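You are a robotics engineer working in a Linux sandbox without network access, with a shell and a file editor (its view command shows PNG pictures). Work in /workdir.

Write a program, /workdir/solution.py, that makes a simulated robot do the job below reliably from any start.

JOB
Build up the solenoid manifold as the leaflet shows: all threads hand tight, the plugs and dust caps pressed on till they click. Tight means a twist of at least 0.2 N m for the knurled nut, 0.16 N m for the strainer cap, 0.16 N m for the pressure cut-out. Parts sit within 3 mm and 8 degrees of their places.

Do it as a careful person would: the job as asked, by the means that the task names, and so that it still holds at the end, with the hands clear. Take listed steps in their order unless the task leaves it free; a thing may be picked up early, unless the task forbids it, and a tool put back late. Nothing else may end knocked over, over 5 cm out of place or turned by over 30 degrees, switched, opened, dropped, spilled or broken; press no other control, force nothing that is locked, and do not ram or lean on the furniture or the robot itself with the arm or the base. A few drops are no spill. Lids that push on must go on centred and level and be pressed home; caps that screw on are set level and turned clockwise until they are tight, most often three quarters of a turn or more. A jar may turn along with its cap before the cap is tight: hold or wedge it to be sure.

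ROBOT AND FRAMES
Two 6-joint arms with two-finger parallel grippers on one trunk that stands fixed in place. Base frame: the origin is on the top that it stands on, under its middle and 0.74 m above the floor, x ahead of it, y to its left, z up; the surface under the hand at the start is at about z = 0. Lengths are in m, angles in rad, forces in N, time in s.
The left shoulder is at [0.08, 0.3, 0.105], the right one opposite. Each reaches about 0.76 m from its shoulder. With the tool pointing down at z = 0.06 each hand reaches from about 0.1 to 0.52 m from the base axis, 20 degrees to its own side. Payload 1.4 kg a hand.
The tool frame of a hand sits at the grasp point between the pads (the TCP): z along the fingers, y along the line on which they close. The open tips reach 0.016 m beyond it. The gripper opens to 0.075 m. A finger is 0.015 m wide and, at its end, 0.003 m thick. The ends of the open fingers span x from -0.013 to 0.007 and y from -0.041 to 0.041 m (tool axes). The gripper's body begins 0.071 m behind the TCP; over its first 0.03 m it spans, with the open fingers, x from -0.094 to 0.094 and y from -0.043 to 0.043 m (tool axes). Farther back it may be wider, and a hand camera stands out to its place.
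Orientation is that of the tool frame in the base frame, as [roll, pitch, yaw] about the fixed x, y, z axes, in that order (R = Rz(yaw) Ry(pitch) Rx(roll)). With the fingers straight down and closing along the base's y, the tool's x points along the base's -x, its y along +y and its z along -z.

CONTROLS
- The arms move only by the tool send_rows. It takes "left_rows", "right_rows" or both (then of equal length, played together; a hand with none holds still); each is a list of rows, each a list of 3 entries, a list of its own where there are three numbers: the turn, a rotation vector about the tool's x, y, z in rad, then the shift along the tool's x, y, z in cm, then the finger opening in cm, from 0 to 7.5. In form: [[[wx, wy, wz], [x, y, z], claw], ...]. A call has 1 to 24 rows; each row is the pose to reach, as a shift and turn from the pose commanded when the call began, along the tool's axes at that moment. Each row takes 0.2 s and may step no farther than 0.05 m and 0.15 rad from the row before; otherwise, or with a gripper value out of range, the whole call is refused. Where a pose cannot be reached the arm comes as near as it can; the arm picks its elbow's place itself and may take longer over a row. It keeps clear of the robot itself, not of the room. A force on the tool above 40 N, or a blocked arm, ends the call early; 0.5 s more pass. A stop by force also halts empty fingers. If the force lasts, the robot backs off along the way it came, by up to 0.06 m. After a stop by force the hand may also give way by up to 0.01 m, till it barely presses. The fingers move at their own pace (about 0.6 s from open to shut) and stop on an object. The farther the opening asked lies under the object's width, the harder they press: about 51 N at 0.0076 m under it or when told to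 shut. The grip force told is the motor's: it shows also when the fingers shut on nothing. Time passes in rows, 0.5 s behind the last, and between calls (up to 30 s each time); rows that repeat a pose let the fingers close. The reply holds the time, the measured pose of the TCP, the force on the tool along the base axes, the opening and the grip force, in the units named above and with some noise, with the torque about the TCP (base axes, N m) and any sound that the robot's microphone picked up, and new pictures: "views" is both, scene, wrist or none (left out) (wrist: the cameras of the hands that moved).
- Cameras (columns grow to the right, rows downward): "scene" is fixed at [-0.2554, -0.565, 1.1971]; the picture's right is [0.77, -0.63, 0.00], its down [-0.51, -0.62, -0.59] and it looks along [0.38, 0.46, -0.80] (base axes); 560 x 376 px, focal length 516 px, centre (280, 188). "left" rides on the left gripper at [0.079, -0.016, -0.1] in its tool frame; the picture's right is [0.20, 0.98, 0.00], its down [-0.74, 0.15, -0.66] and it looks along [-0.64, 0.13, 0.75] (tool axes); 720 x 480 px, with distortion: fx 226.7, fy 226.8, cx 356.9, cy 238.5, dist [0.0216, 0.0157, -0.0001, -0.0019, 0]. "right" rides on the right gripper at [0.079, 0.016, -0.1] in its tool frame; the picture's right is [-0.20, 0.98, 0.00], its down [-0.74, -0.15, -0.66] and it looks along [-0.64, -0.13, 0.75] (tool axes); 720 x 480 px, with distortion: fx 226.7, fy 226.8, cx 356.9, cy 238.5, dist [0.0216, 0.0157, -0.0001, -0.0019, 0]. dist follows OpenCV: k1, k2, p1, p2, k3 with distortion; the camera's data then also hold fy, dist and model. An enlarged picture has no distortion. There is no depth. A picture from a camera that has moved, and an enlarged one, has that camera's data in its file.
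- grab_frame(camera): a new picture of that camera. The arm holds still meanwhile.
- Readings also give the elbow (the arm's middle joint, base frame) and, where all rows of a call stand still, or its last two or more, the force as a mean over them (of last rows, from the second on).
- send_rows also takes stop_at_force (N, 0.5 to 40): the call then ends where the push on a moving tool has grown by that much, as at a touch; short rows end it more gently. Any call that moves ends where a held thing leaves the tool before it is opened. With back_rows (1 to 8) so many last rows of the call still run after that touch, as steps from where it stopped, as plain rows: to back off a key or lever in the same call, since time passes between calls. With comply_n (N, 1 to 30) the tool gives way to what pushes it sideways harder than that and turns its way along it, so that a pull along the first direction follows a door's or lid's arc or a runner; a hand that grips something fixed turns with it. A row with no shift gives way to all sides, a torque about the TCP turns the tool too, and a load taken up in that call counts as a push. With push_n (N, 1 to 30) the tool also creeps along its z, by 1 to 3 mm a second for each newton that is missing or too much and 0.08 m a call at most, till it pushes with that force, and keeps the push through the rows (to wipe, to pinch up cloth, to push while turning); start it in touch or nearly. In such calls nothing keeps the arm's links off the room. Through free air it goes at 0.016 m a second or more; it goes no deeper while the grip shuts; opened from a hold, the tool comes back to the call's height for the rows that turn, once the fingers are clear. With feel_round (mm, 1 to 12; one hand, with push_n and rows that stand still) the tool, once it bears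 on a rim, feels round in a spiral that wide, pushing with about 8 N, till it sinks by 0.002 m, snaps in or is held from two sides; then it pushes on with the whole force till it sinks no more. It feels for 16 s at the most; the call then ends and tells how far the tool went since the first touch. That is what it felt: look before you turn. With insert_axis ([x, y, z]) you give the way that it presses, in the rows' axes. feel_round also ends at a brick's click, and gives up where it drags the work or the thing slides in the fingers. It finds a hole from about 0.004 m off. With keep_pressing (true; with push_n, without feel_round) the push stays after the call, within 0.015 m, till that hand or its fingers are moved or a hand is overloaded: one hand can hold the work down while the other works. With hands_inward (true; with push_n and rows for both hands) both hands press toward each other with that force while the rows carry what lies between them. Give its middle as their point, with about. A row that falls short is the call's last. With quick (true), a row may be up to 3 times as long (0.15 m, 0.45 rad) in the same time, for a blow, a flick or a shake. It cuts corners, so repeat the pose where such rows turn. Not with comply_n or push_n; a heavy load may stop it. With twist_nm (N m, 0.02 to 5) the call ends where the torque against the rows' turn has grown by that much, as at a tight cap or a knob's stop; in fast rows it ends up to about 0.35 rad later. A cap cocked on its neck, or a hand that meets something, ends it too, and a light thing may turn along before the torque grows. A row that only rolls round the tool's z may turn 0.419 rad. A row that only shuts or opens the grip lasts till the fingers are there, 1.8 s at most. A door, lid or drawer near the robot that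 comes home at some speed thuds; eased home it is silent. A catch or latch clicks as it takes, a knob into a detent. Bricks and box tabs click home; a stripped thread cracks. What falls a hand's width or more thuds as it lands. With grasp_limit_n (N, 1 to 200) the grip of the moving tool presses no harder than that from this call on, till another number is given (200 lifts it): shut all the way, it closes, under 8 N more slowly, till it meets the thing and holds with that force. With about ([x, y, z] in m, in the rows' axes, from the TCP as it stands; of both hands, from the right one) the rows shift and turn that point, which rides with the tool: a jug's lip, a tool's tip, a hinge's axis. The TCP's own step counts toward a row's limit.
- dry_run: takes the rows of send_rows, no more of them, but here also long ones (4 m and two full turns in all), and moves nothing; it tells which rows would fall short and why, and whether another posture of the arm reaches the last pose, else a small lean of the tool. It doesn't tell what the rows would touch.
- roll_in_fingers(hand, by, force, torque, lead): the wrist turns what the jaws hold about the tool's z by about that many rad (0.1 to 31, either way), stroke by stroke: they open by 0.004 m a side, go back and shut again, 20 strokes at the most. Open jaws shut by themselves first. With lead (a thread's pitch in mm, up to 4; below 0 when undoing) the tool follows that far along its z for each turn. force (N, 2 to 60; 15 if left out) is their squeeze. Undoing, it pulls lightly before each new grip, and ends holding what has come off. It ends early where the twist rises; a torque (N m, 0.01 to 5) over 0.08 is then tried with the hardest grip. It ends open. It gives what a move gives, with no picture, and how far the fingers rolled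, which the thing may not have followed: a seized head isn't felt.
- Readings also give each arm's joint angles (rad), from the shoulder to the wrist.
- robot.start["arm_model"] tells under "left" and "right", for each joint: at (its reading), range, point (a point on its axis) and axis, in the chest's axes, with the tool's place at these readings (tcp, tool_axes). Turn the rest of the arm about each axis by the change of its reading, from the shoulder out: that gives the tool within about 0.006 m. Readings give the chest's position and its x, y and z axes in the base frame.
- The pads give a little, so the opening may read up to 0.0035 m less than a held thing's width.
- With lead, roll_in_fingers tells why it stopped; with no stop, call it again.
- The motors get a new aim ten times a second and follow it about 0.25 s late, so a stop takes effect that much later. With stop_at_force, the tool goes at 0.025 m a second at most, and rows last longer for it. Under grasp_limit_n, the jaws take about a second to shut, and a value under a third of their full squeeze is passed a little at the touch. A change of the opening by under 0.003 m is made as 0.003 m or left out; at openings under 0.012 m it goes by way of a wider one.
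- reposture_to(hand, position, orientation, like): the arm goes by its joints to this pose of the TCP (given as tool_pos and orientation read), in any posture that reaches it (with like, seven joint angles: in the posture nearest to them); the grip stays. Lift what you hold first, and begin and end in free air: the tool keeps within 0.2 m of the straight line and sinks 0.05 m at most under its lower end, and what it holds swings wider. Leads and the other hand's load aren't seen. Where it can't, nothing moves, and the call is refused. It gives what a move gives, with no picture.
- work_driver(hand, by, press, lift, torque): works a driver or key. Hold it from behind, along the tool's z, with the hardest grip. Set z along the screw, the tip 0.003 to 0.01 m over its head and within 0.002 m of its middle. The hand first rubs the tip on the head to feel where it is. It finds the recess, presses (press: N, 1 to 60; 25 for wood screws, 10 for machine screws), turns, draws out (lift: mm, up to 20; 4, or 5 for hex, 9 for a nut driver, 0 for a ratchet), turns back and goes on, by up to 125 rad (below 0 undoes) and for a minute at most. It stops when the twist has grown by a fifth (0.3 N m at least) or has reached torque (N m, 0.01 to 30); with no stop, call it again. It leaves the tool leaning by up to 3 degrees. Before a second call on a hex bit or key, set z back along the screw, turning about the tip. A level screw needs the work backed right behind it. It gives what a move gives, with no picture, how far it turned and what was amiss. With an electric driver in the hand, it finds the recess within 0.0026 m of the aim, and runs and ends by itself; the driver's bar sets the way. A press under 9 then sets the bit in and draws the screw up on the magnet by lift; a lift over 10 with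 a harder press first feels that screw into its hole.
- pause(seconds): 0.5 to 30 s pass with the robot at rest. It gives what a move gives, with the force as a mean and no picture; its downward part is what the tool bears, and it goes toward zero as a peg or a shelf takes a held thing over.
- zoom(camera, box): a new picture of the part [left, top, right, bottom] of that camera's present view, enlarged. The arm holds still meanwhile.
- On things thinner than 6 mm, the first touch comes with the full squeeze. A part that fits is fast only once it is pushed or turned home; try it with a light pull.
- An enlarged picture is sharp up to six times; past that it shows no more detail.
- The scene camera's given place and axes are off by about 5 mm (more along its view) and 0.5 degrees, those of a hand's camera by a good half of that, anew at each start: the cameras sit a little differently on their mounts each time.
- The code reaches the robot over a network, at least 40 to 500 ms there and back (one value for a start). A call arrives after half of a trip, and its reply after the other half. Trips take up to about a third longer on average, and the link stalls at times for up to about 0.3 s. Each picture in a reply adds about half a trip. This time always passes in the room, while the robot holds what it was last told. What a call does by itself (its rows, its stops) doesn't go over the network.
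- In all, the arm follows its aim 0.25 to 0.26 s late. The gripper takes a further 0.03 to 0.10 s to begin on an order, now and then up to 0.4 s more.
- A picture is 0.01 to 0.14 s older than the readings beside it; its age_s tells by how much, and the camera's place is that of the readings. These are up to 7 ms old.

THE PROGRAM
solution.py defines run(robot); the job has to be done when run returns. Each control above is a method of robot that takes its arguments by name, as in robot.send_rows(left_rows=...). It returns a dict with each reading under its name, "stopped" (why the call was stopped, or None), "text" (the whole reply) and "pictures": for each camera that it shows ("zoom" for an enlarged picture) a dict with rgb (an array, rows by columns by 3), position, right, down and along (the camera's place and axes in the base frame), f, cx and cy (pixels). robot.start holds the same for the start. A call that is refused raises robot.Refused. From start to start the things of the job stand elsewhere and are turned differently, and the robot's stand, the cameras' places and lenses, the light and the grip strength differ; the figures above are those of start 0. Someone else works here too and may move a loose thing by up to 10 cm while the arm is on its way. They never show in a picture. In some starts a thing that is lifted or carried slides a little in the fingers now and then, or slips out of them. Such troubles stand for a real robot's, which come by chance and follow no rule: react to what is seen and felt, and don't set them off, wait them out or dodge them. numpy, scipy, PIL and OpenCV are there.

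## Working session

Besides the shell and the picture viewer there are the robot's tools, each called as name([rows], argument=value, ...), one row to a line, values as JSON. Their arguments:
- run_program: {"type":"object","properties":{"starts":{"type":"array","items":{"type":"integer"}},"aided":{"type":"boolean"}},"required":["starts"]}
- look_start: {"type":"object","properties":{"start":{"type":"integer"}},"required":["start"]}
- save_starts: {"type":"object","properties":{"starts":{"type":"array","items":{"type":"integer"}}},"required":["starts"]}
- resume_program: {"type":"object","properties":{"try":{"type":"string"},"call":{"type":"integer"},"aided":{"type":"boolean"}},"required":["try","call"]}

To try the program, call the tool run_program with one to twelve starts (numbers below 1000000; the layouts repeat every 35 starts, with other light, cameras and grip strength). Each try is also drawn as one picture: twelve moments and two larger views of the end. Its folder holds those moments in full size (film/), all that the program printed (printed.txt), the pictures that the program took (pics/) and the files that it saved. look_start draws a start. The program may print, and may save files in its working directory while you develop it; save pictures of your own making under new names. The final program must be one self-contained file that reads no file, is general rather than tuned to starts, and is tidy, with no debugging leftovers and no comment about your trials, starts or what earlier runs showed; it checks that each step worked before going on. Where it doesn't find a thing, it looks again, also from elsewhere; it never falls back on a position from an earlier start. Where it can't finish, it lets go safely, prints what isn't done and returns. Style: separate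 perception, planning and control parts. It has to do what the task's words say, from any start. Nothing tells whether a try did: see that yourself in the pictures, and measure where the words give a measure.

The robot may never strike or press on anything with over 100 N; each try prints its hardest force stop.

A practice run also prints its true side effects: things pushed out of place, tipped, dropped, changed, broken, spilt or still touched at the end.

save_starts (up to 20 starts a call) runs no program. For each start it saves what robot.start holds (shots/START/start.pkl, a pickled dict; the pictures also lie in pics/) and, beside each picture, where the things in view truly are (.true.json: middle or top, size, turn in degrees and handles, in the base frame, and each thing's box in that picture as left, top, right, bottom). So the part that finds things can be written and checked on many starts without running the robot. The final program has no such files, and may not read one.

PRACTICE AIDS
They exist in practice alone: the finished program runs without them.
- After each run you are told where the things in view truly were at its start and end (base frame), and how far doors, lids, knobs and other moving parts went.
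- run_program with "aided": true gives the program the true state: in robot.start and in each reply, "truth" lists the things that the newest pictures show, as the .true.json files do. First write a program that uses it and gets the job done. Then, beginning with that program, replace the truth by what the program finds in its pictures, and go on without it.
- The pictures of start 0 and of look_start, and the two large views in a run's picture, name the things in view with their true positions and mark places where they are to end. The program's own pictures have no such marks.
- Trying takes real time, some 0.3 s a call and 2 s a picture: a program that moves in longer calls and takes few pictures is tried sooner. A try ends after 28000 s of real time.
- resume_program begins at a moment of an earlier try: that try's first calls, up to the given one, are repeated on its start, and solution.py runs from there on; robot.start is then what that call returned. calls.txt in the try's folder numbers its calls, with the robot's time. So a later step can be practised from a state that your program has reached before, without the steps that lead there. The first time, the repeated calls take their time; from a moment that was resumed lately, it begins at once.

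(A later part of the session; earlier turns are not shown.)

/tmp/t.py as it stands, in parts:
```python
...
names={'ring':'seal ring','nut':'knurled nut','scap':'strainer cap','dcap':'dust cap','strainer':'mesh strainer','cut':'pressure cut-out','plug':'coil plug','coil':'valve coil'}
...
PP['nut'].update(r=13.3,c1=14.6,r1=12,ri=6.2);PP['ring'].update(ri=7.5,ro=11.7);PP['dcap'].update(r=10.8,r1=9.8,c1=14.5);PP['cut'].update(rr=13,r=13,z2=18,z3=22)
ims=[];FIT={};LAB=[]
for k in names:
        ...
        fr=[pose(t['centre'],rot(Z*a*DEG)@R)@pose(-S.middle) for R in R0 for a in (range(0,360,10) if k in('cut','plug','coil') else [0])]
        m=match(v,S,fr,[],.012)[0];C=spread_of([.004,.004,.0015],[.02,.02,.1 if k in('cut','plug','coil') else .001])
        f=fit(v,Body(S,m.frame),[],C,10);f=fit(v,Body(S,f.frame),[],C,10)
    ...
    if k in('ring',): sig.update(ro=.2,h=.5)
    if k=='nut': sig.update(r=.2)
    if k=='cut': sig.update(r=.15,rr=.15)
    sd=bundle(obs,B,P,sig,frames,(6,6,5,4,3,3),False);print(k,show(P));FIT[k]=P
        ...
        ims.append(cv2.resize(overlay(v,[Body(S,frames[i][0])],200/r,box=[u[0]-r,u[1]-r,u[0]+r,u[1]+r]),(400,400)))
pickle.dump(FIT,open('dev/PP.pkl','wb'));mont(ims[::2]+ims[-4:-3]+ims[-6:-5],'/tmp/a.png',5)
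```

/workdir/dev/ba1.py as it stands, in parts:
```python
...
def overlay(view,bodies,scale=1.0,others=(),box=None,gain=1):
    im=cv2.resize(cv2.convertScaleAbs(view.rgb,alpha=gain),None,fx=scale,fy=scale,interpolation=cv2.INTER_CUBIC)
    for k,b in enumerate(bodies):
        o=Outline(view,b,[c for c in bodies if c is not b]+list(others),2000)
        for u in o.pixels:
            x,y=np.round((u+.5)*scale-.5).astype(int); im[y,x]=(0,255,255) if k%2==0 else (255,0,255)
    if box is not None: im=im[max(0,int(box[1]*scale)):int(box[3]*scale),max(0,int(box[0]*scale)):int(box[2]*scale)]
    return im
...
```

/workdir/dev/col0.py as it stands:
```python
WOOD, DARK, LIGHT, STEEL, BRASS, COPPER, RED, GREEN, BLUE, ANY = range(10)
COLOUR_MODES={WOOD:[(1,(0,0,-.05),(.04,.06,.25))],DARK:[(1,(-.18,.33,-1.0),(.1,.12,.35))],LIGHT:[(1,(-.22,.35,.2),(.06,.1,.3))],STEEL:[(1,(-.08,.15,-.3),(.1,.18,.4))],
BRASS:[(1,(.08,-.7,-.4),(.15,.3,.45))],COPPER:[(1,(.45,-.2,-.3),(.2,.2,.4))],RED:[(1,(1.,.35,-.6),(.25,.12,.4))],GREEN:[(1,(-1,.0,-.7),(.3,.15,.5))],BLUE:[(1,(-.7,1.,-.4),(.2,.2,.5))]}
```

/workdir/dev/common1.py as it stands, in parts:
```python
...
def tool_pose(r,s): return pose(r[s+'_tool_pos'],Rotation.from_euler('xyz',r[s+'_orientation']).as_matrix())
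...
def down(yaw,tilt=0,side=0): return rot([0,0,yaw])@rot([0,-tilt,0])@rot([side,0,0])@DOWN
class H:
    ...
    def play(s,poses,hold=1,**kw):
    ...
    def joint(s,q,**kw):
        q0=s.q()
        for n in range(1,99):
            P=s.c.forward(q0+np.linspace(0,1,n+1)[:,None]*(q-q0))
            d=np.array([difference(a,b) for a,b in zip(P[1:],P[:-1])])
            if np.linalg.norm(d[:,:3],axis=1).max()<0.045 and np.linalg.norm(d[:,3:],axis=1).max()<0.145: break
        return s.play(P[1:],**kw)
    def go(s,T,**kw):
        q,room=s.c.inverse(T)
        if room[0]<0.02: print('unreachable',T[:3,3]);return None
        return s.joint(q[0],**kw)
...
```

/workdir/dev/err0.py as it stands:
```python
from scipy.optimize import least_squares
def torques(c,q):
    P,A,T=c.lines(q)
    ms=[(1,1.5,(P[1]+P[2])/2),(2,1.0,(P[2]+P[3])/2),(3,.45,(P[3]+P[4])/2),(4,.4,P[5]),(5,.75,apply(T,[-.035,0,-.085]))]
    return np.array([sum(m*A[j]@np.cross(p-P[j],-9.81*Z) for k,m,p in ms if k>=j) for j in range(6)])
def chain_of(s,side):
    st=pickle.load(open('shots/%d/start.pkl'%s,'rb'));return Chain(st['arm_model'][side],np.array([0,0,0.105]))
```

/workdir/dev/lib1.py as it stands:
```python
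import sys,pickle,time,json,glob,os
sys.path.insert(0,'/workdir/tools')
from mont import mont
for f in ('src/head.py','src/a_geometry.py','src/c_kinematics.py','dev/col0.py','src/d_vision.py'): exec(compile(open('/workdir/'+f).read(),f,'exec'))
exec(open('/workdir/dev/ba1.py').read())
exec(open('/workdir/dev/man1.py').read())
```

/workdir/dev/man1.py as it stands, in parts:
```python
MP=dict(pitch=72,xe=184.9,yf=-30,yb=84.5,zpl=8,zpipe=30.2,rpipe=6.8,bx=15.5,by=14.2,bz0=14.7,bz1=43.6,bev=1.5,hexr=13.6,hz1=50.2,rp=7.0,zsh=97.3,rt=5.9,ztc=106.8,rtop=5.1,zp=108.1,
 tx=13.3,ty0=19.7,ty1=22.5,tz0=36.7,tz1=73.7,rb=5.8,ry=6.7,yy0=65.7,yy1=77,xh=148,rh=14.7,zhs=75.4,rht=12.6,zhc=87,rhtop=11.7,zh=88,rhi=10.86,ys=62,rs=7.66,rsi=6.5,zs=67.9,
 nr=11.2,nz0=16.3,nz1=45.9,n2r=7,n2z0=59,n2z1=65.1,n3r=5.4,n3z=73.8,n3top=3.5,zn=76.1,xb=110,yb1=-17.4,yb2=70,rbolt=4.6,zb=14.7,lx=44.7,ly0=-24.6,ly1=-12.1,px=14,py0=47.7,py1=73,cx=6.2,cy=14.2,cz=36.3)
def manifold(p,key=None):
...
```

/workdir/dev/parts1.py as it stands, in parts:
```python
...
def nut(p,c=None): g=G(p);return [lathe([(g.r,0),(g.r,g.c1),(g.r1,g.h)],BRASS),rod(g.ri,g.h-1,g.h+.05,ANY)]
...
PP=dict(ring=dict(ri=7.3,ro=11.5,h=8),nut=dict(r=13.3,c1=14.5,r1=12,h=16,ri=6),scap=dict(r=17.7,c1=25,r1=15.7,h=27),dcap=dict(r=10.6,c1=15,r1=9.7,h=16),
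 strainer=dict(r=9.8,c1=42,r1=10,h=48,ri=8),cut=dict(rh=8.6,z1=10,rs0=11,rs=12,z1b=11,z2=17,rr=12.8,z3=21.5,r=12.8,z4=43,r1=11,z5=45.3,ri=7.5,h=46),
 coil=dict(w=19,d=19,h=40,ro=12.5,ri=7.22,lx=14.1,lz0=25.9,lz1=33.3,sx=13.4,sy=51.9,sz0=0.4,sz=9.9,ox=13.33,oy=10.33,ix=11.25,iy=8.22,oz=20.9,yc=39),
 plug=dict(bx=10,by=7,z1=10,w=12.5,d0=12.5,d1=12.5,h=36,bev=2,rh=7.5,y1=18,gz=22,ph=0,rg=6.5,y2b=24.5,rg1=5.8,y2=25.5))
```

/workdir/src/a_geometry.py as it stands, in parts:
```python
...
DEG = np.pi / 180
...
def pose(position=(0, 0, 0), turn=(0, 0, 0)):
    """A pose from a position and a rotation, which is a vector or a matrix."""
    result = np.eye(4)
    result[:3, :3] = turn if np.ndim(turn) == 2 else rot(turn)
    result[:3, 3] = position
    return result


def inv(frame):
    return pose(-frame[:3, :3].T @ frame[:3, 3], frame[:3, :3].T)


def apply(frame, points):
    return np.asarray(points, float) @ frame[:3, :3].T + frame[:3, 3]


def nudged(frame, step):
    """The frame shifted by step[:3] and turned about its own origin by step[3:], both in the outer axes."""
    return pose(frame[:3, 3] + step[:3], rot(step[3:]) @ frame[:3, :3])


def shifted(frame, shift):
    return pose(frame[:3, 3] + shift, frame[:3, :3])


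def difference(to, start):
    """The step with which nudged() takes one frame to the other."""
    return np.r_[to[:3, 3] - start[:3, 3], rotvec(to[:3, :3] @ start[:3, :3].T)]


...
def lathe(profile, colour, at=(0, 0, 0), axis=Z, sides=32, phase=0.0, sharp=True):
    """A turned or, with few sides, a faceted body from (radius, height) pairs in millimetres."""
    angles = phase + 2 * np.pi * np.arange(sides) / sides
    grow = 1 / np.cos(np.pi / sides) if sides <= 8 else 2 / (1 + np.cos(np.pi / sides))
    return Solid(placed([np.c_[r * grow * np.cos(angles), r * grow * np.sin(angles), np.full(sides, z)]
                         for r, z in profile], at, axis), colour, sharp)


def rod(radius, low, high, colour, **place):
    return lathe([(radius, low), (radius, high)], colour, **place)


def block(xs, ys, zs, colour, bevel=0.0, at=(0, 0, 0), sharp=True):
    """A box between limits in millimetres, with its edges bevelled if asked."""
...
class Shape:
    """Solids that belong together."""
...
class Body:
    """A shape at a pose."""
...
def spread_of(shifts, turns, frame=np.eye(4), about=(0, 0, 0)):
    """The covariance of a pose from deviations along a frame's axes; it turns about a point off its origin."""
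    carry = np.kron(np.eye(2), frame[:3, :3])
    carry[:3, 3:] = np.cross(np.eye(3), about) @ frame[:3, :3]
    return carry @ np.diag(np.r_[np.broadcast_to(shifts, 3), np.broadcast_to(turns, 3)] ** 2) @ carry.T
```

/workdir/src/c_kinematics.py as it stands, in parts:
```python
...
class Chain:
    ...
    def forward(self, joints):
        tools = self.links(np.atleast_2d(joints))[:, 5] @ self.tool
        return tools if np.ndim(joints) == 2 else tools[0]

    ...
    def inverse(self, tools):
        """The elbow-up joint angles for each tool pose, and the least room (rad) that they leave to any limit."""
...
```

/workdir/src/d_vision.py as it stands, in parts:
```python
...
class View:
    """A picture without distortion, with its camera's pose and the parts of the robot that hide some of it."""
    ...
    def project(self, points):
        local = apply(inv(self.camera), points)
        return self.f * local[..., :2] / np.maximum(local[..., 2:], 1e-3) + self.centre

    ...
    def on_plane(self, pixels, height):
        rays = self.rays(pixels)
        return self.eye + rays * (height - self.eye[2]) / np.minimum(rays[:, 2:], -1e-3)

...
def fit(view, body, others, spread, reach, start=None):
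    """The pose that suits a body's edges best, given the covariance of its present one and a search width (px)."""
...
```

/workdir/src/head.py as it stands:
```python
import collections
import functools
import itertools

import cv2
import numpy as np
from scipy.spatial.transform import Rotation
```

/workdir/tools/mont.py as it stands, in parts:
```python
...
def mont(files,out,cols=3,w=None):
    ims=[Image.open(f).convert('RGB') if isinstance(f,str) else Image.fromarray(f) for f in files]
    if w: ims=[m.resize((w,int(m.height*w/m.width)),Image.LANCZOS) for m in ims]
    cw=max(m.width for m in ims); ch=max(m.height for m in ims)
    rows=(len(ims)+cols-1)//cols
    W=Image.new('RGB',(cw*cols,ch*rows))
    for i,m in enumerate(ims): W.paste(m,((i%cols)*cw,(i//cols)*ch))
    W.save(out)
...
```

View /tmp/a.png

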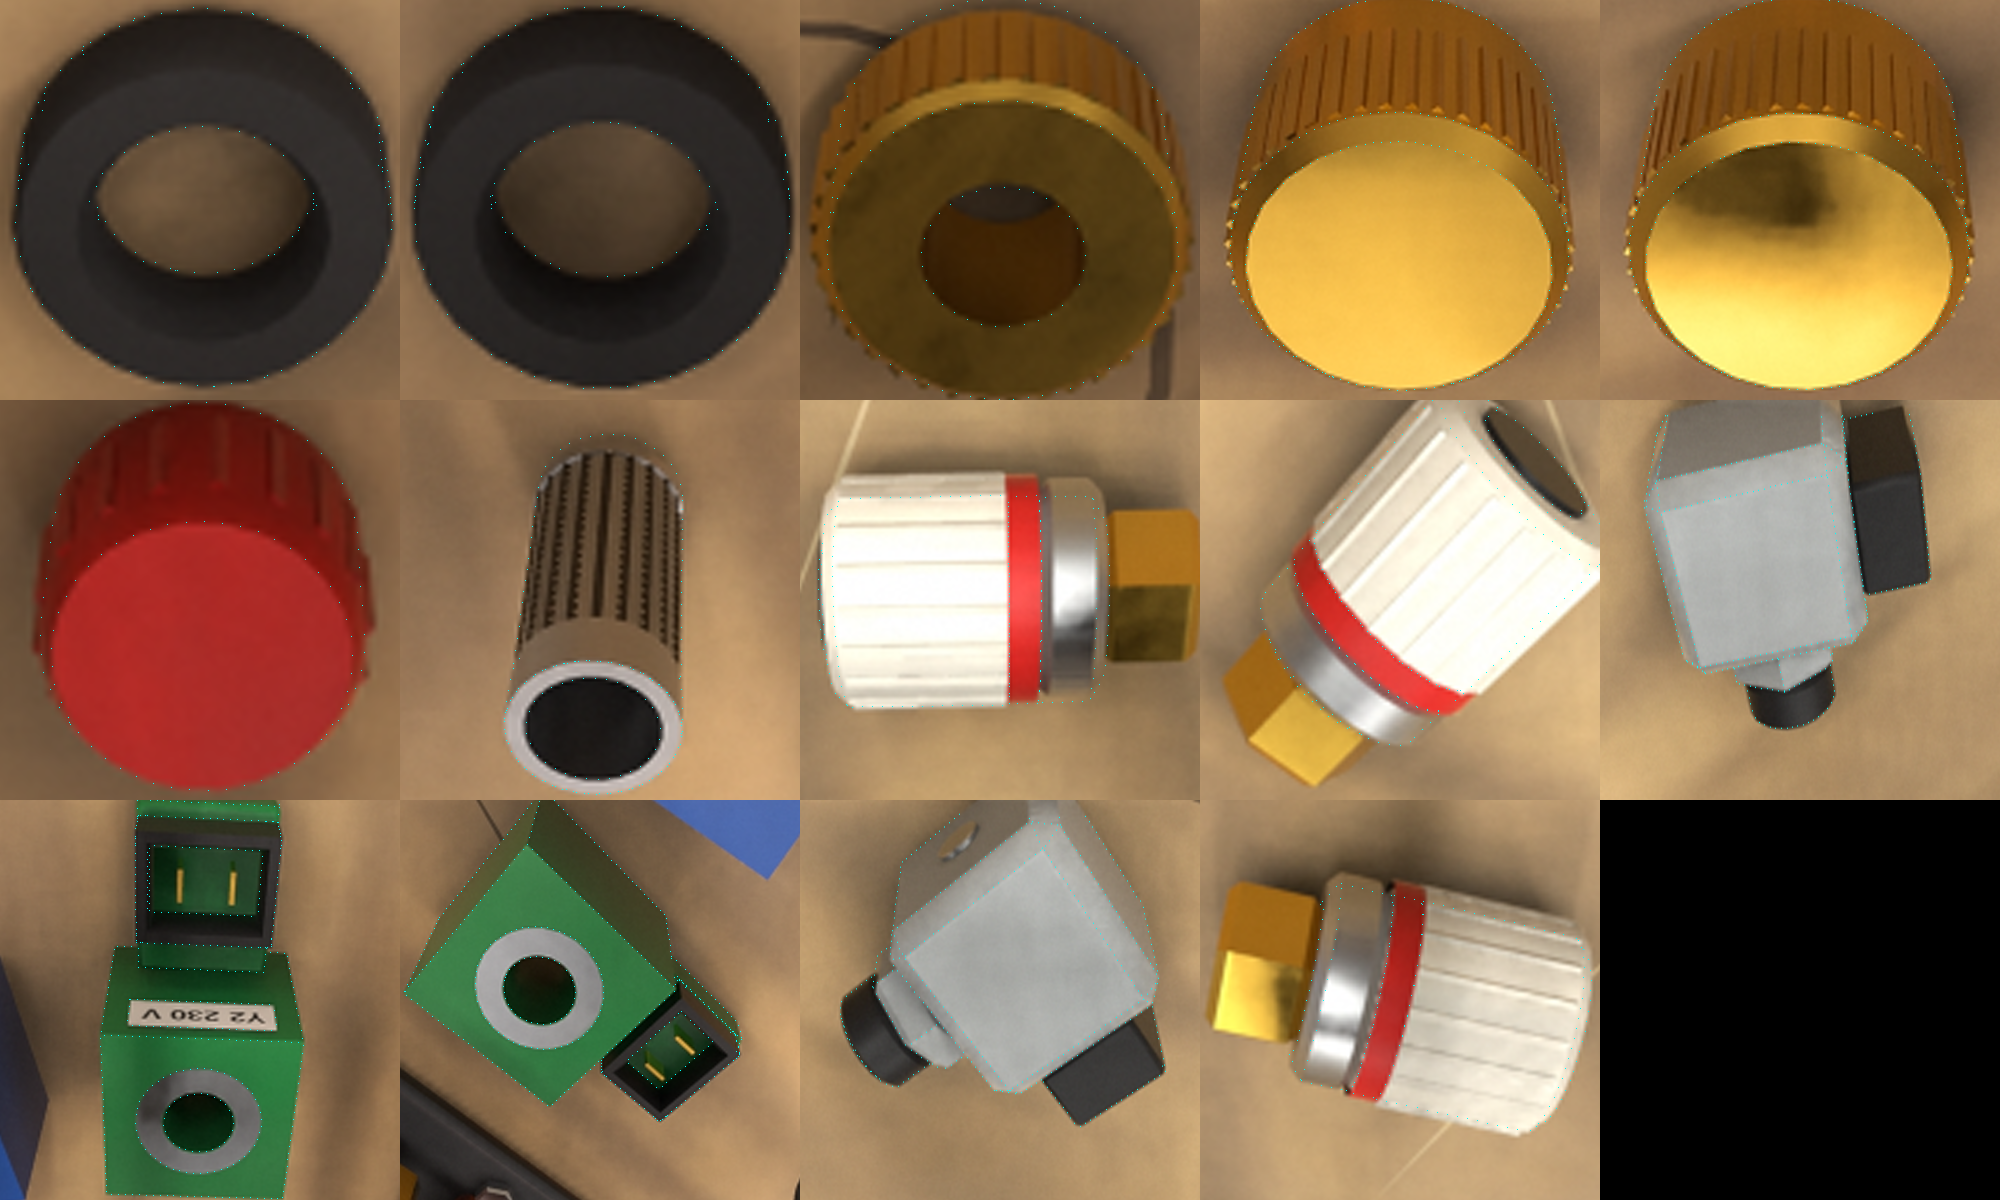

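```bash
cd /workdir && python - <<'E'
s=open('/tmp/t.py').read()
s=s.replace("ims=[];FIT","""def nut(p,c=None): g=G(p);return [lathe([(g.r0,0),(g.r,g.c0),(g.r,g.c1),(g.r1,g.h)],BRASS),rod(g.ri,g.h-1,g.h+.05,ANY)]
PP['nut'].update(r=13.6,c1=14.2,r0=12.3,c0=1.7);PP['cut'].update(rr=14,r=14,rs=13.2,r1=12.2);names={k:names[k] for k in('nut','cut')}
ims=[];FIT""",1)
s=s.replace("sig.update(r=.2)","sig.update(r=.5,c1=.3,c0=.5,r0=.5)").replace("sig.update(r=.15,rr=.15)","sig.update(r=1,rr=1)").replace("mont(ims[::2]+ims[-4:-3]+ims[-6:-5],'/tmp/a.png',5)","mont(ims,'/tmp/a.png',4)").replace("pickle.dump(FIT,open('dev/PP.pkl','wb'));","")
s=s.replace("spread_of([.004,.004,.0015]","spread_of([.004,.004,.0007]")
open('/tmp/t4.py','w').write(s)
E
python /tmp/t4.py
```

```text
nut_0 0.89 0.69 [0.3706 1.7926 0.4071] -115.0 [0, 90, 74]
nut_1 0.88 0.68 [-1.5902  1.7152  0.5896] -115.0 [0, 90, 126]
nut_2 0.86 0.57 [-3.6758 -0.1324  0.7564] -115.0 [0, 90, -172]
nut dict(r=13.67, c1=14.46, r1=12.65, h=15.98, ri=6.00, r0=12.30, c0=2.82)
cut_0 0.86 0.55 [ 0.0399 -1.7948 -0.3794] -18.0 [-18, -106, 164]
cut_1 0.81 0.6 [-0.463  -0.883   0.3128] -18.0 [155, -107, 163]
cut_2 0.83 0.56 [ 0.5493  0.5828 -1.1455] -18.0 [-17, -107, 163]
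cut_3 0.82 0.66 [-0.4801  1.1848 -1.3125] -18.0 [-18, -109, 161]
cut dict(rh=8.60, z1=10.29, rs0=10.80, rs=13.55, z1b=11.93, z2=18.62, rr=13.92, z3=22.49, r=14.48, z4=43.50, r1=12.45, z5=44.98, ri=7.70, h=45.99)
```

View /tmp/a.png

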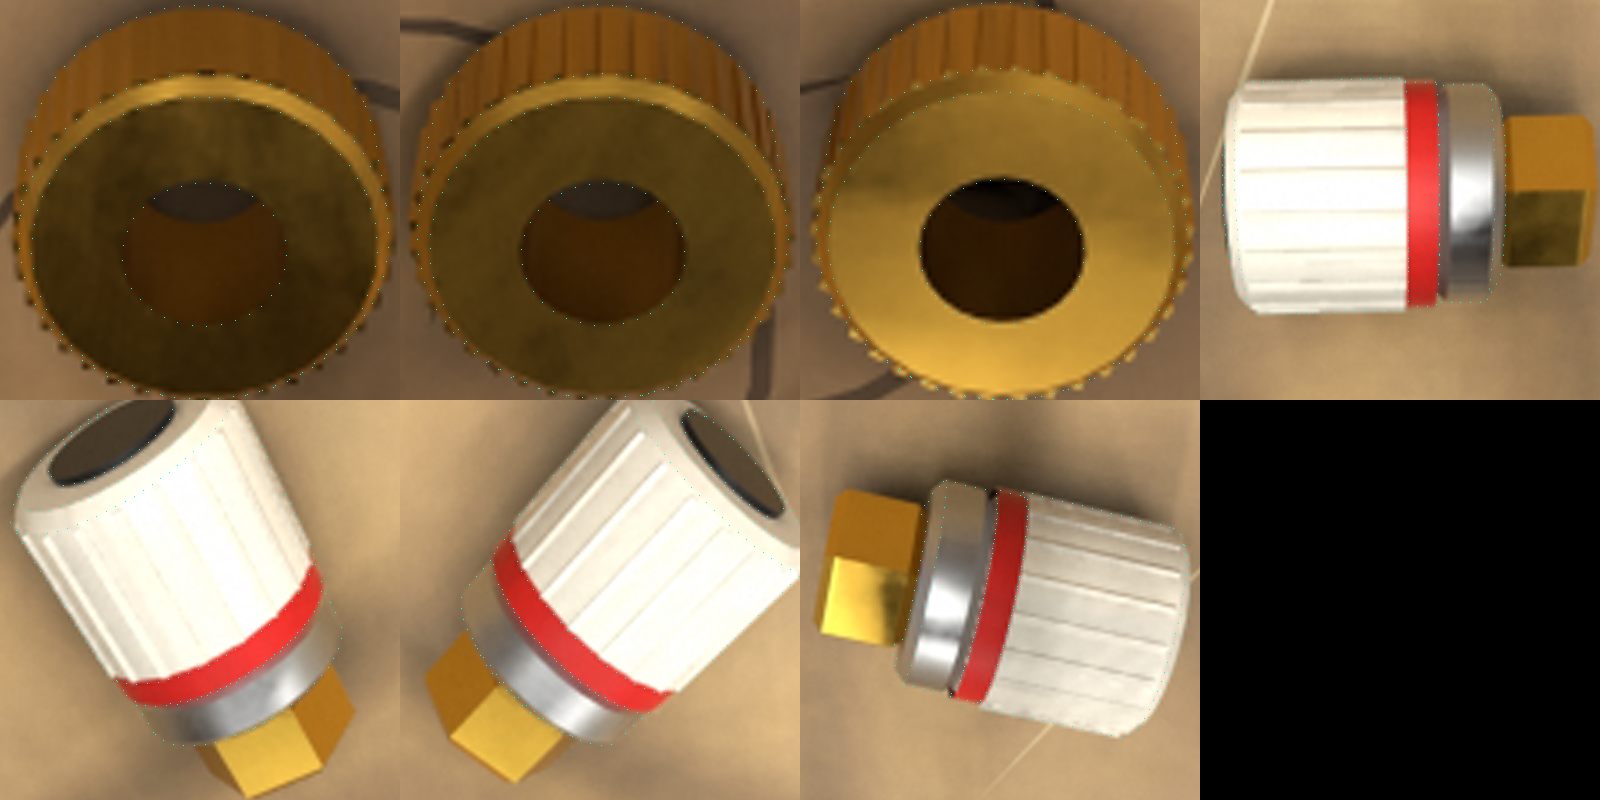

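```bash
cd /workdir && cat > /tmp/t.py <<'E'
exec(open('/workdir/dev/lib1.py').read())
from scipy.optimize import least_squares
XS=pickle.load(open('dev/err.pkl','rb'));MS=Shape(manifold(pickle.load(open('dev/MP.pkl','rb'))))
VV={}
for s in (0,2,7,9):
    st,L=pickle.load(open('runs/008_start%d/log.pkl'%s,'rb'));t=[l['pic'] for l in L if l['name'][0]=='B']
    v=View(dict(t[0],rgb=np.vstack([np.hstack([p['rgb'] for p in t[3*j:3*j+3]]) for j in range(3)])))
    f=fit(v,Body(MS,XS[s][1]),[],spread_of(.005,.01,about=XS[s][1][:3,3]-v.eye),30);v.camera=XS[s][1]@inv(f.frame)@v.camera;VV[s]=v;print(s,f.quality)
k=1.68
C={0:[(1022,58),(1312,320),(1127,575),(888,308)],2:np.array([(435,31),(698,110),(641,281),(411,203)])*k,7:np.array([(687,62),(912,252),(752,429),(582,233)])*k,9:(np.array([(165,804),(376,640),(457,833),(293,984)])-[0,671])*k}
for s,c in C.items():
    v=VV[s];M=XS[s][1];b=apply(inv(M),v.on_plane(np.array(c)[[3,2]],0.002))
    def res(x):
        F=M@pose([x[0],x[1],.002],Z*x[2])@pose(turn=-X*x[3]);return (v.project(apply(F,[(-x[4],0,x[5]),(x[4],0,x[5]),(x[4],0,0),(-x[4],0,0)]))-c).ravel()*([1,1,s!=9,s!=9,1,1,1,1])
    r=least_squares(res,[0,.2,0,.5,.2,.3]);print('leaflet',s,r.x[:2]*1000,r.x[2:4]/DEG,r.x[4:]*1000,np.abs(r.fun).max().round(1))
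print('base back corner',apply(inv(XS[0][1]),VV[0].on_plane([(1279,496)],0))*1000)
def tri(obs): return least_squares(lambda x:np.concatenate([VV[s].project(x)-u for s,u in obs]),[0,0,.3]).x
m9=lambda u:(np.array(u)-[0,671])*k
print('mast foot',tri([(0,(655,780)),(9,m9((562,1155)))]),'elbow',tri([(0,(315,540)),(9,m9((790,960)))]),'neck',tri([(0,(225,350)),(9,m9((880,760)))]),'head',tri([(0,(320,325)),(9,m9((770,770)))]))
for s,pts in {0:[(843,128),(803,82)],2:np.array([(316,115),(268,98)])*k,7:np.array([(526,76),(503,46)])*k}.items(): 
    p=VV[s].on_plane(pts,0);print('cans',s,p[:,:2].ravel(),apply(inv(XS[s][1]),p)[:,:2].ravel())
for s,pts in {0:[(870,80),(1680,868)],2:np.array([(245,58),(976,262)])*k,7:np.array([(540,35),(1000,440)])*k}.items(): print('rail',s,VV[s].on_plane(pts,0)[:,:2].ravel())
print('corners2',VV[2].on_plane(np.array([(8,440),(245,58),(976,262),(945,640)])*k,0)[:,:2])
H=Shape([block((-95,95),(-22,22),(0,13),WOOD)]+[block(xs,ys,(13,21),WOOD,at=(x,0,0)) for x in(-64,0,64) for xs,ys in(((-14.5,-11.3),(-13,13)),((11.3,14.5),(-13,13)),((-14.5,14.5),(9.6,13)),((-14.5,14.5),(-13,-9.6)))])
ims=[]
for s,v in VV.items():
    F=XS[s][1]@pose([.3186,-.026,0]);u=v.project(F[:3,3]);ims.append(overlay(v,[Body(H,F)],1.5,box=[u[0]-160,u[1]-130,u[0]+160,u[1]+130]))
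mont(ims,'/tmp/a.png',4)
for s in range(20):
    for t in json.load(open(glob.glob('shots/%d/pics/*scene.true.json'%s)[0]))if 0 else []: pass
print(glob.glob('shots/1/*/*'))
E
python /tmp/t.py
```

```text
0 0.7556485533714294
2 0.792523980140686
7 0.530254602432251
9 0.6930974125862122
leaflet 0 [ -3.1205 196.9308] [-1.3018 28.429 ] [210.5084 301.6497] 0.3
leaflet 2 [-50.2529 182.9908] [-2.7601 31.5219] [210.7418 296.7564] 2.7
leaflet 7 [112.2532 167.9267] [-1.8397 30.472 ] [209.8852 295.0723] 2.0
leaflet 9 [ 86.4333 193.642 ] [ 4.0381 28.3332] [209.4296 303.4619] 0.0
base back corner [[211.6583 383.7197   0.    ]]
mast foot [-0.0084 -0.0011  0.0774] elbow [-0.1767 -0.0067  0.5451] neck [-0.1818 -0.0031  0.6827] head [-0.1365  0.0077  0.6595]
cans 0 [0.7053 0.6309 0.7224 0.7313] [-0.4998  0.3289 -0.6015  0.3357]
cans 2 [0.7088 0.6946 0.7253 0.7969] [-0.5026  0.3215 -0.6058  0.3296]
cans 7 [0.5797 0.4009 0.5812 0.5152] [-0.5155  0.3187 -0.629   0.3324]
rail 0 [ 0.7908  0.6834  0.6476 -0.5642]
rail 2 [ 0.8083  0.8768  0.6817 -0.5058]
rail 7 [ 0.6659  0.5215  0.7947 -0.5875]
corners2 [[-0.0029  0.9402]
 [ 0.8083  0.8768]
 [ 0.6817 -0.5058]
 [ 0.0516 -0.4593]]
['shots/1/pics/000_scene.png', 'shots/1/pics/000_left.json', 'shots/1/pics/000_left.png', 'shots/1/pics/000_scene.json', 'shots/1/pics/000_scene.true.json', 'shots/1/pics/000_right.true.json', 'shots/1/pics/000_right.png', 'shots/1/pics/000_left.true.json', 'shots/1/pics/000_right.json']
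```

View /tmp/a.png

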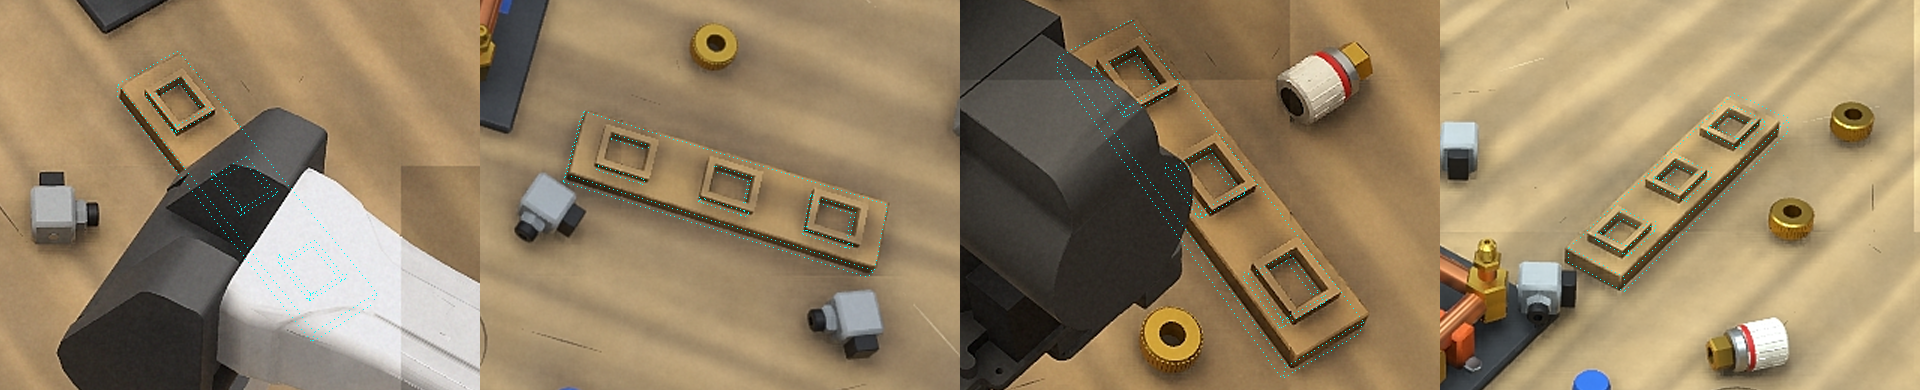

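```bash
cd /workdir && cat src/head.py src/a_geometry.py src/c_kinematics.py dev/common1.py > solution.py && cat >> solution.py <<'E'
def run(robot):
    rng=np.random.default_rng(1);out=[]
    def say(*a): out.append(' '.join(str(x) for x in a))
    f=lambda d:' '.join('%5.1f'%a for a in np.r_[d[:3]*1000,d[3:]/DEG])
    h=H(robot,'left');R=lambda:tool_pose(h.last,h.s);Q=lambda T:h.c.inverse(T)[0][0]
    h.joint(np.array([h.q()[0],-0.1,1.6,1.3,1.57,0]))
    for p,yaw,tilt in (((.25,.42,.135),.3,0),((.3,.12,.15),-1.2,.15),((.18,.5,.14),1.5,0)):
        T=pose(p,down(yaw,tilt));h.go(T);say('arrive',f(difference(R(),T)),'dq',((Q(R())-Q(h.cmd))*1000).round(1))
        for k in range(3):
            h.play([nudged(h.cmd,difference(T,R()))]);say(' plain',f(difference(R(),T)))
        for w in (1,.5):
          T=shifted(T,[.003,-.002,0])
          sg=np.sign(Q(shifted(T,[0,0,-.005]))-Q(T)+1e-7);W=np.array([.016,.016,.02,.04,.04,.04])*w
          for k in range(3):
            C=nudged(h.cmd,difference(T,R()));q=Q(C)
            h.play(list(h.c.forward(np.array([q-sg*W,q-sg*W,q-sg*W*.5,q]))),hold=0);say(' wiggle',w,f(difference(R(),T)),'dq',((Q(R())-Q(h.cmd))*1000*sg).round(1))
          for k in range(1,3):
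            h.play([shifted(h.cmd,[0,0,-.002]),shifted(h.cmd,[0,0,-.004])],hold=0);say(' down',f(difference(R(),shifted(T,[0,0,-.004*k]))),h.last['left_contact_force'])
          h.play([shifted(h.cmd,[0,0,.008])])
    for j in range(6):
        q0=h.q();r=[]
        for a in (-.04,-.02,-.015,-.01,-.005,0,.005,.01):
            q=q0.copy();q[j]+=a*(1 if j<3 else 2);h.play([h.c.forward(q)],hold=0);r.append((Q(R())[j]-q[j])*1000)
        say('joint',j,np.round(r,1))
    open('out.txt','w').write('\n'.join(out))
E
```

```text
(no output)
```

run_program(starts=[9])

```text
start 9: the program ran to its end; ended at 108 s after 97 calls; force stops 0; side effects: none; picture: runs/011_start9/film.png
truly, at the start (base frame, m): seal ring middle [0.24, -0.157, 0.004], turned 64.0 degrees; valve coil middle [0.089, 0.049, 0.02], turned 34.0 degrees; seal ring middle [0.248, 0.354, 0.004], turned 99.0 degrees; valve coil middle [0.295, 0.251, 0.02], turned 180.0 degrees; seal ring middle [0.329, 0.174, 0.004], turned 176.0 degrees; valve coil middle [0.181, 0.383, 0.02], turned 16.0 degrees; mesh strainer middle [0.473, -0.045, 0.024], turned 168.0 degrees; knurled nut middle [0.631, -0.333, 0.008], turned -147.0 degrees; coil plug middle [0.521, -0.278, 0.013], turned 96.0 degrees; knurled nut middle [0.333, -0.415, 0.008], turned -174.0 degrees; coil plug middle [0.368, -0.238, 0.021], turned -78.0 degrees; knurled nut middle [0.379, -0.515, 0.008], turned -160.0 degrees; coil plug middle [0.25, -0.04, 0.013], turned 86.0 degrees; strainer cap middle [0.066, 0.131, 0.014], turned 83.0 degrees; pressure cut-out middle [0.263, -0.311, 0.013], turned 68.0 degrees; dust cap middle [0.221, -0.019, 0.008], turned 27.0 degrees
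truly, at the end (base frame, m): seal ring middle [0.24, -0.157, 0.004], turned 64.0 degrees; valve coil middle [0.089, 0.049, 0.02], turned 34.0 degrees; valve coil middle [0.295, 0.251, 0.02], turned 180.0 degrees; seal ring middle [0.329, 0.174, 0.004], turned 176.0 degrees; valve coil middle [0.181, 0.383, 0.02], turned 16.0 degrees; mesh strainer middle [0.473, -0.045, 0.024], turned 168.0 degrees; knurled nut middle [0.631, -0.333, 0.008], turned -147.0 degrees; coil plug middle [0.521, -0.278, 0.013], turned 96.0 degrees; knurled nut middle [0.333, -0.415, 0.008], turned -174.0 degrees; coil plug middle [0.368, -0.238, 0.021], turned -78.0 degrees; knurled nut middle [0.379, -0.515, 0.008], turned -160.0 degrees; coil plug middle [0.25, -0.04, 0.013], turned 86.0 degrees; strainer cap middle [0.066, 0.131, 0.014], turned 83.0 degrees; pressure cut-out middle [0.263, -0.311, 0.013], turned 68.0 degrees; dust cap middle [0.221, -0.019, 0.008], turned 27.0 degrees; dust cap middle [0.298, -0.216, 0.008], turned -108.0 degrees
```

```bash
cd /workdir && cat runs/011_start9/out.txt
```

```text
arrive   5.1   1.4   2.8   0.4  -0.5  -0.2 dq [  6.2  10.1 -22.8   2.1   1.3   2.8]
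 plain  -1.9  -1.8  -2.3  -0.3   0.6   0.0
 plain  -2.7  -0.5  -1.8  -0.4   0.5   0.0
 plain  -1.1  -0.2  -0.6  -0.1   0.1  -0.1
 wiggle 1   1.3   1.0   1.5   0.2  -0.5   0.0 dq [ 1.  -7.1 -4.6 -2.9 -1.7 -1.9]
 wiggle 1  -0.3   0.7   0.2  -0.0  -0.3   0.0 dq [-3.5 -3.4 -2.5 -0.1 -4.3 -5.8]
 wiggle 1   0.1  -0.7   0.0   0.1   0.3   0.0 dq [ 1.5 -5.4 -3.8 -2.5  0.  -0.2]
 down   0.1  -1.0  -0.2   0.1   0.1   0.0 [1.8, 2.3, 1.4]
 down   0.2  -0.2   0.8   0.1   0.0   0.1 [1.1, 0.7, 0.6]
 wiggle 0.5   1.0   0.7   2.1   0.2  -0.4   0.2 dq [-2.8 -0.1 -0.1  1.8 -1.6  0. ]
 wiggle 0.5  -1.5   0.0  -0.3  -0.2   0.2  -0.4 dq [-4.6  0.3  2.5 -1.4 -2.1 -9.2]
 wiggle 0.5   0.5  -0.3  -0.3  -0.2   0.2   0.2 dq [-3.8 -4.8 -0.8 -3.7 -2.9 -4.8]
 down   1.9  -0.7   0.4  -0.0  -0.0   0.2 [0.9, 1.0, 1.3]
 down   1.9  -0.6   0.2   0.0  -0.1   0.2 [1.2, 1.2, 0.6]
arrive  -1.8   2.0   0.0   0.3  -0.2   0.2 dq [ 1.4 -9.8 11.4 -1.5  6.   3.8]
 plain   1.1  -0.6  -0.2   0.0  -0.0  -0.0
 plain   0.9  -0.8  -0.2   0.0  -0.0  -0.1
 plain   0.4  -0.9  -0.4  -0.2   0.1  -0.1
 wiggle 1  -0.3   0.6   0.0  -0.1   0.3  -0.2 dq [-2.3 -2.5  0.2 -0.4 -3.3 -6.5]
 wiggle 1   0.7  -0.3   0.1  -0.2   0.0   0.3 dq [-5.  -3.1 -1.2  1.8 -6.3 -3.6]
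 wiggle 1  -0.1   0.0   0.5   0.2   0.2  -0.2 dq [-4.1 -8.  -8.6 -6.1 -5.4 -5.6]
 down  -0.5   0.1   0.3   0.2   0.3  -0.2 [2.0, -1.4, 0.9]
 down  -0.1  -0.2   0.5   0.2   0.3  -0.2 [2.0, -1.1, 1.1]
 wiggle 0.5  -0.1  -0.8   3.1  -0.1  -0.3   0.0 dq [-1.3 -1.1  0.1 -1.6 -4.7 -3.2]
 wiggle 0.5  -0.1  -0.4   1.4  -0.1  -0.1  -0.3 dq [-0.2 -0.5 -4.9 -5.4 -5.7 -6.5]
 wiggle 0.5   0.5   0.7  -1.5   0.1   0.1   0.1 dq [-2.8 -3.1 -1.9 -3.3 -5.7 -8. ]
 down   0.7  -0.1  -0.8   0.1   0.1   0.1 [0.6, -0.4, 1.3]
 down   0.7   0.0  -1.4   0.1   0.1   0.1 [1.2, -0.7, 0.4]
arrive   0.4   1.7  -0.7   0.1  -0.3  -0.7 dq [ -2.5   3.4  -1.   -6.4  -4.4 -13.9]
 plain  -0.5  -0.1  -0.3  -0.2   0.3   0.5
 plain  -0.6  -0.7   0.7   0.1   0.1   0.1
 plain   0.0  -0.7   0.0   0.2   0.1   0.1
 wiggle 1   0.5   0.9  -0.4  -0.6  -0.6  -0.2 dq [ -8.   -6.6  -2.5   0.3  -9.6 -10. ]
 wiggle 1   0.2  -1.0   0.2   0.0   0.3   0.1 dq [-2.8 -5.3 -2.2 -2.5 -4.5 -3.2]
 wiggle 1   0.4  -0.1  -0.2   0.0   0.1  -0.0 dq [-0.4 -6.3 -2.3 -2.4 -3.  -1.2]
 down   0.8  -0.2   0.8   0.0   0.1  -0.0 [1.0, 2.1, 0.3]
 down   1.0   0.2   1.2   0.0   0.1  -0.0 [0.0, 1.0, 1.0]
 wiggle 0.5  -1.8  -0.5   0.4  -0.3   0.3  -0.0 dq [-2.8 -7.2  2.1 -3.5 -0.9 -4.1]
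 wiggle 0.5   0.9   1.0   1.6   0.5  -0.4   0.1 dq [-3.1 -1.6 -0.5  0.2 -2.9 -2.8]
 wiggle 0.5  -0.1   0.0   0.0   0.0   0.0  -0.3 dq [-2.4 -1.9 -0.8 -0.1 -2.3 -6.5]
 down   0.5   0.5  -0.1   0.1   0.0  -0.1 [1.7, 1.4, 2.1]
 down   0.9   0.3   0.6   0.1   0.0  -0.3 [0.0, 0.9, 0.6]
joint 0 [ 1.3 -6.1 -6.  -5.7 -4.5 -3.9 -4.7 -4. ]
joint 1 [ 4.6 -6.2 -2.1 -3.7 -7.6 -4.6 -0.9 -5. ]
joint 2 [ 6.7  0.8  0.6 -1.5 -2.5 -5.4 -5.2  0.7]
joint 3 [  0.7  -7.4  -3.5  -9.2  -9.8 -13.5 -11.2  -8.9]
joint 4 [ 6.8 -4.4 -5.3 -4.2 -2.9 -8.4 -4.9 -3.7]
joint 5 [ 4.7 -2.6 -1.2 -7.9 -9.  -5.  -4.8 -5.4]
```

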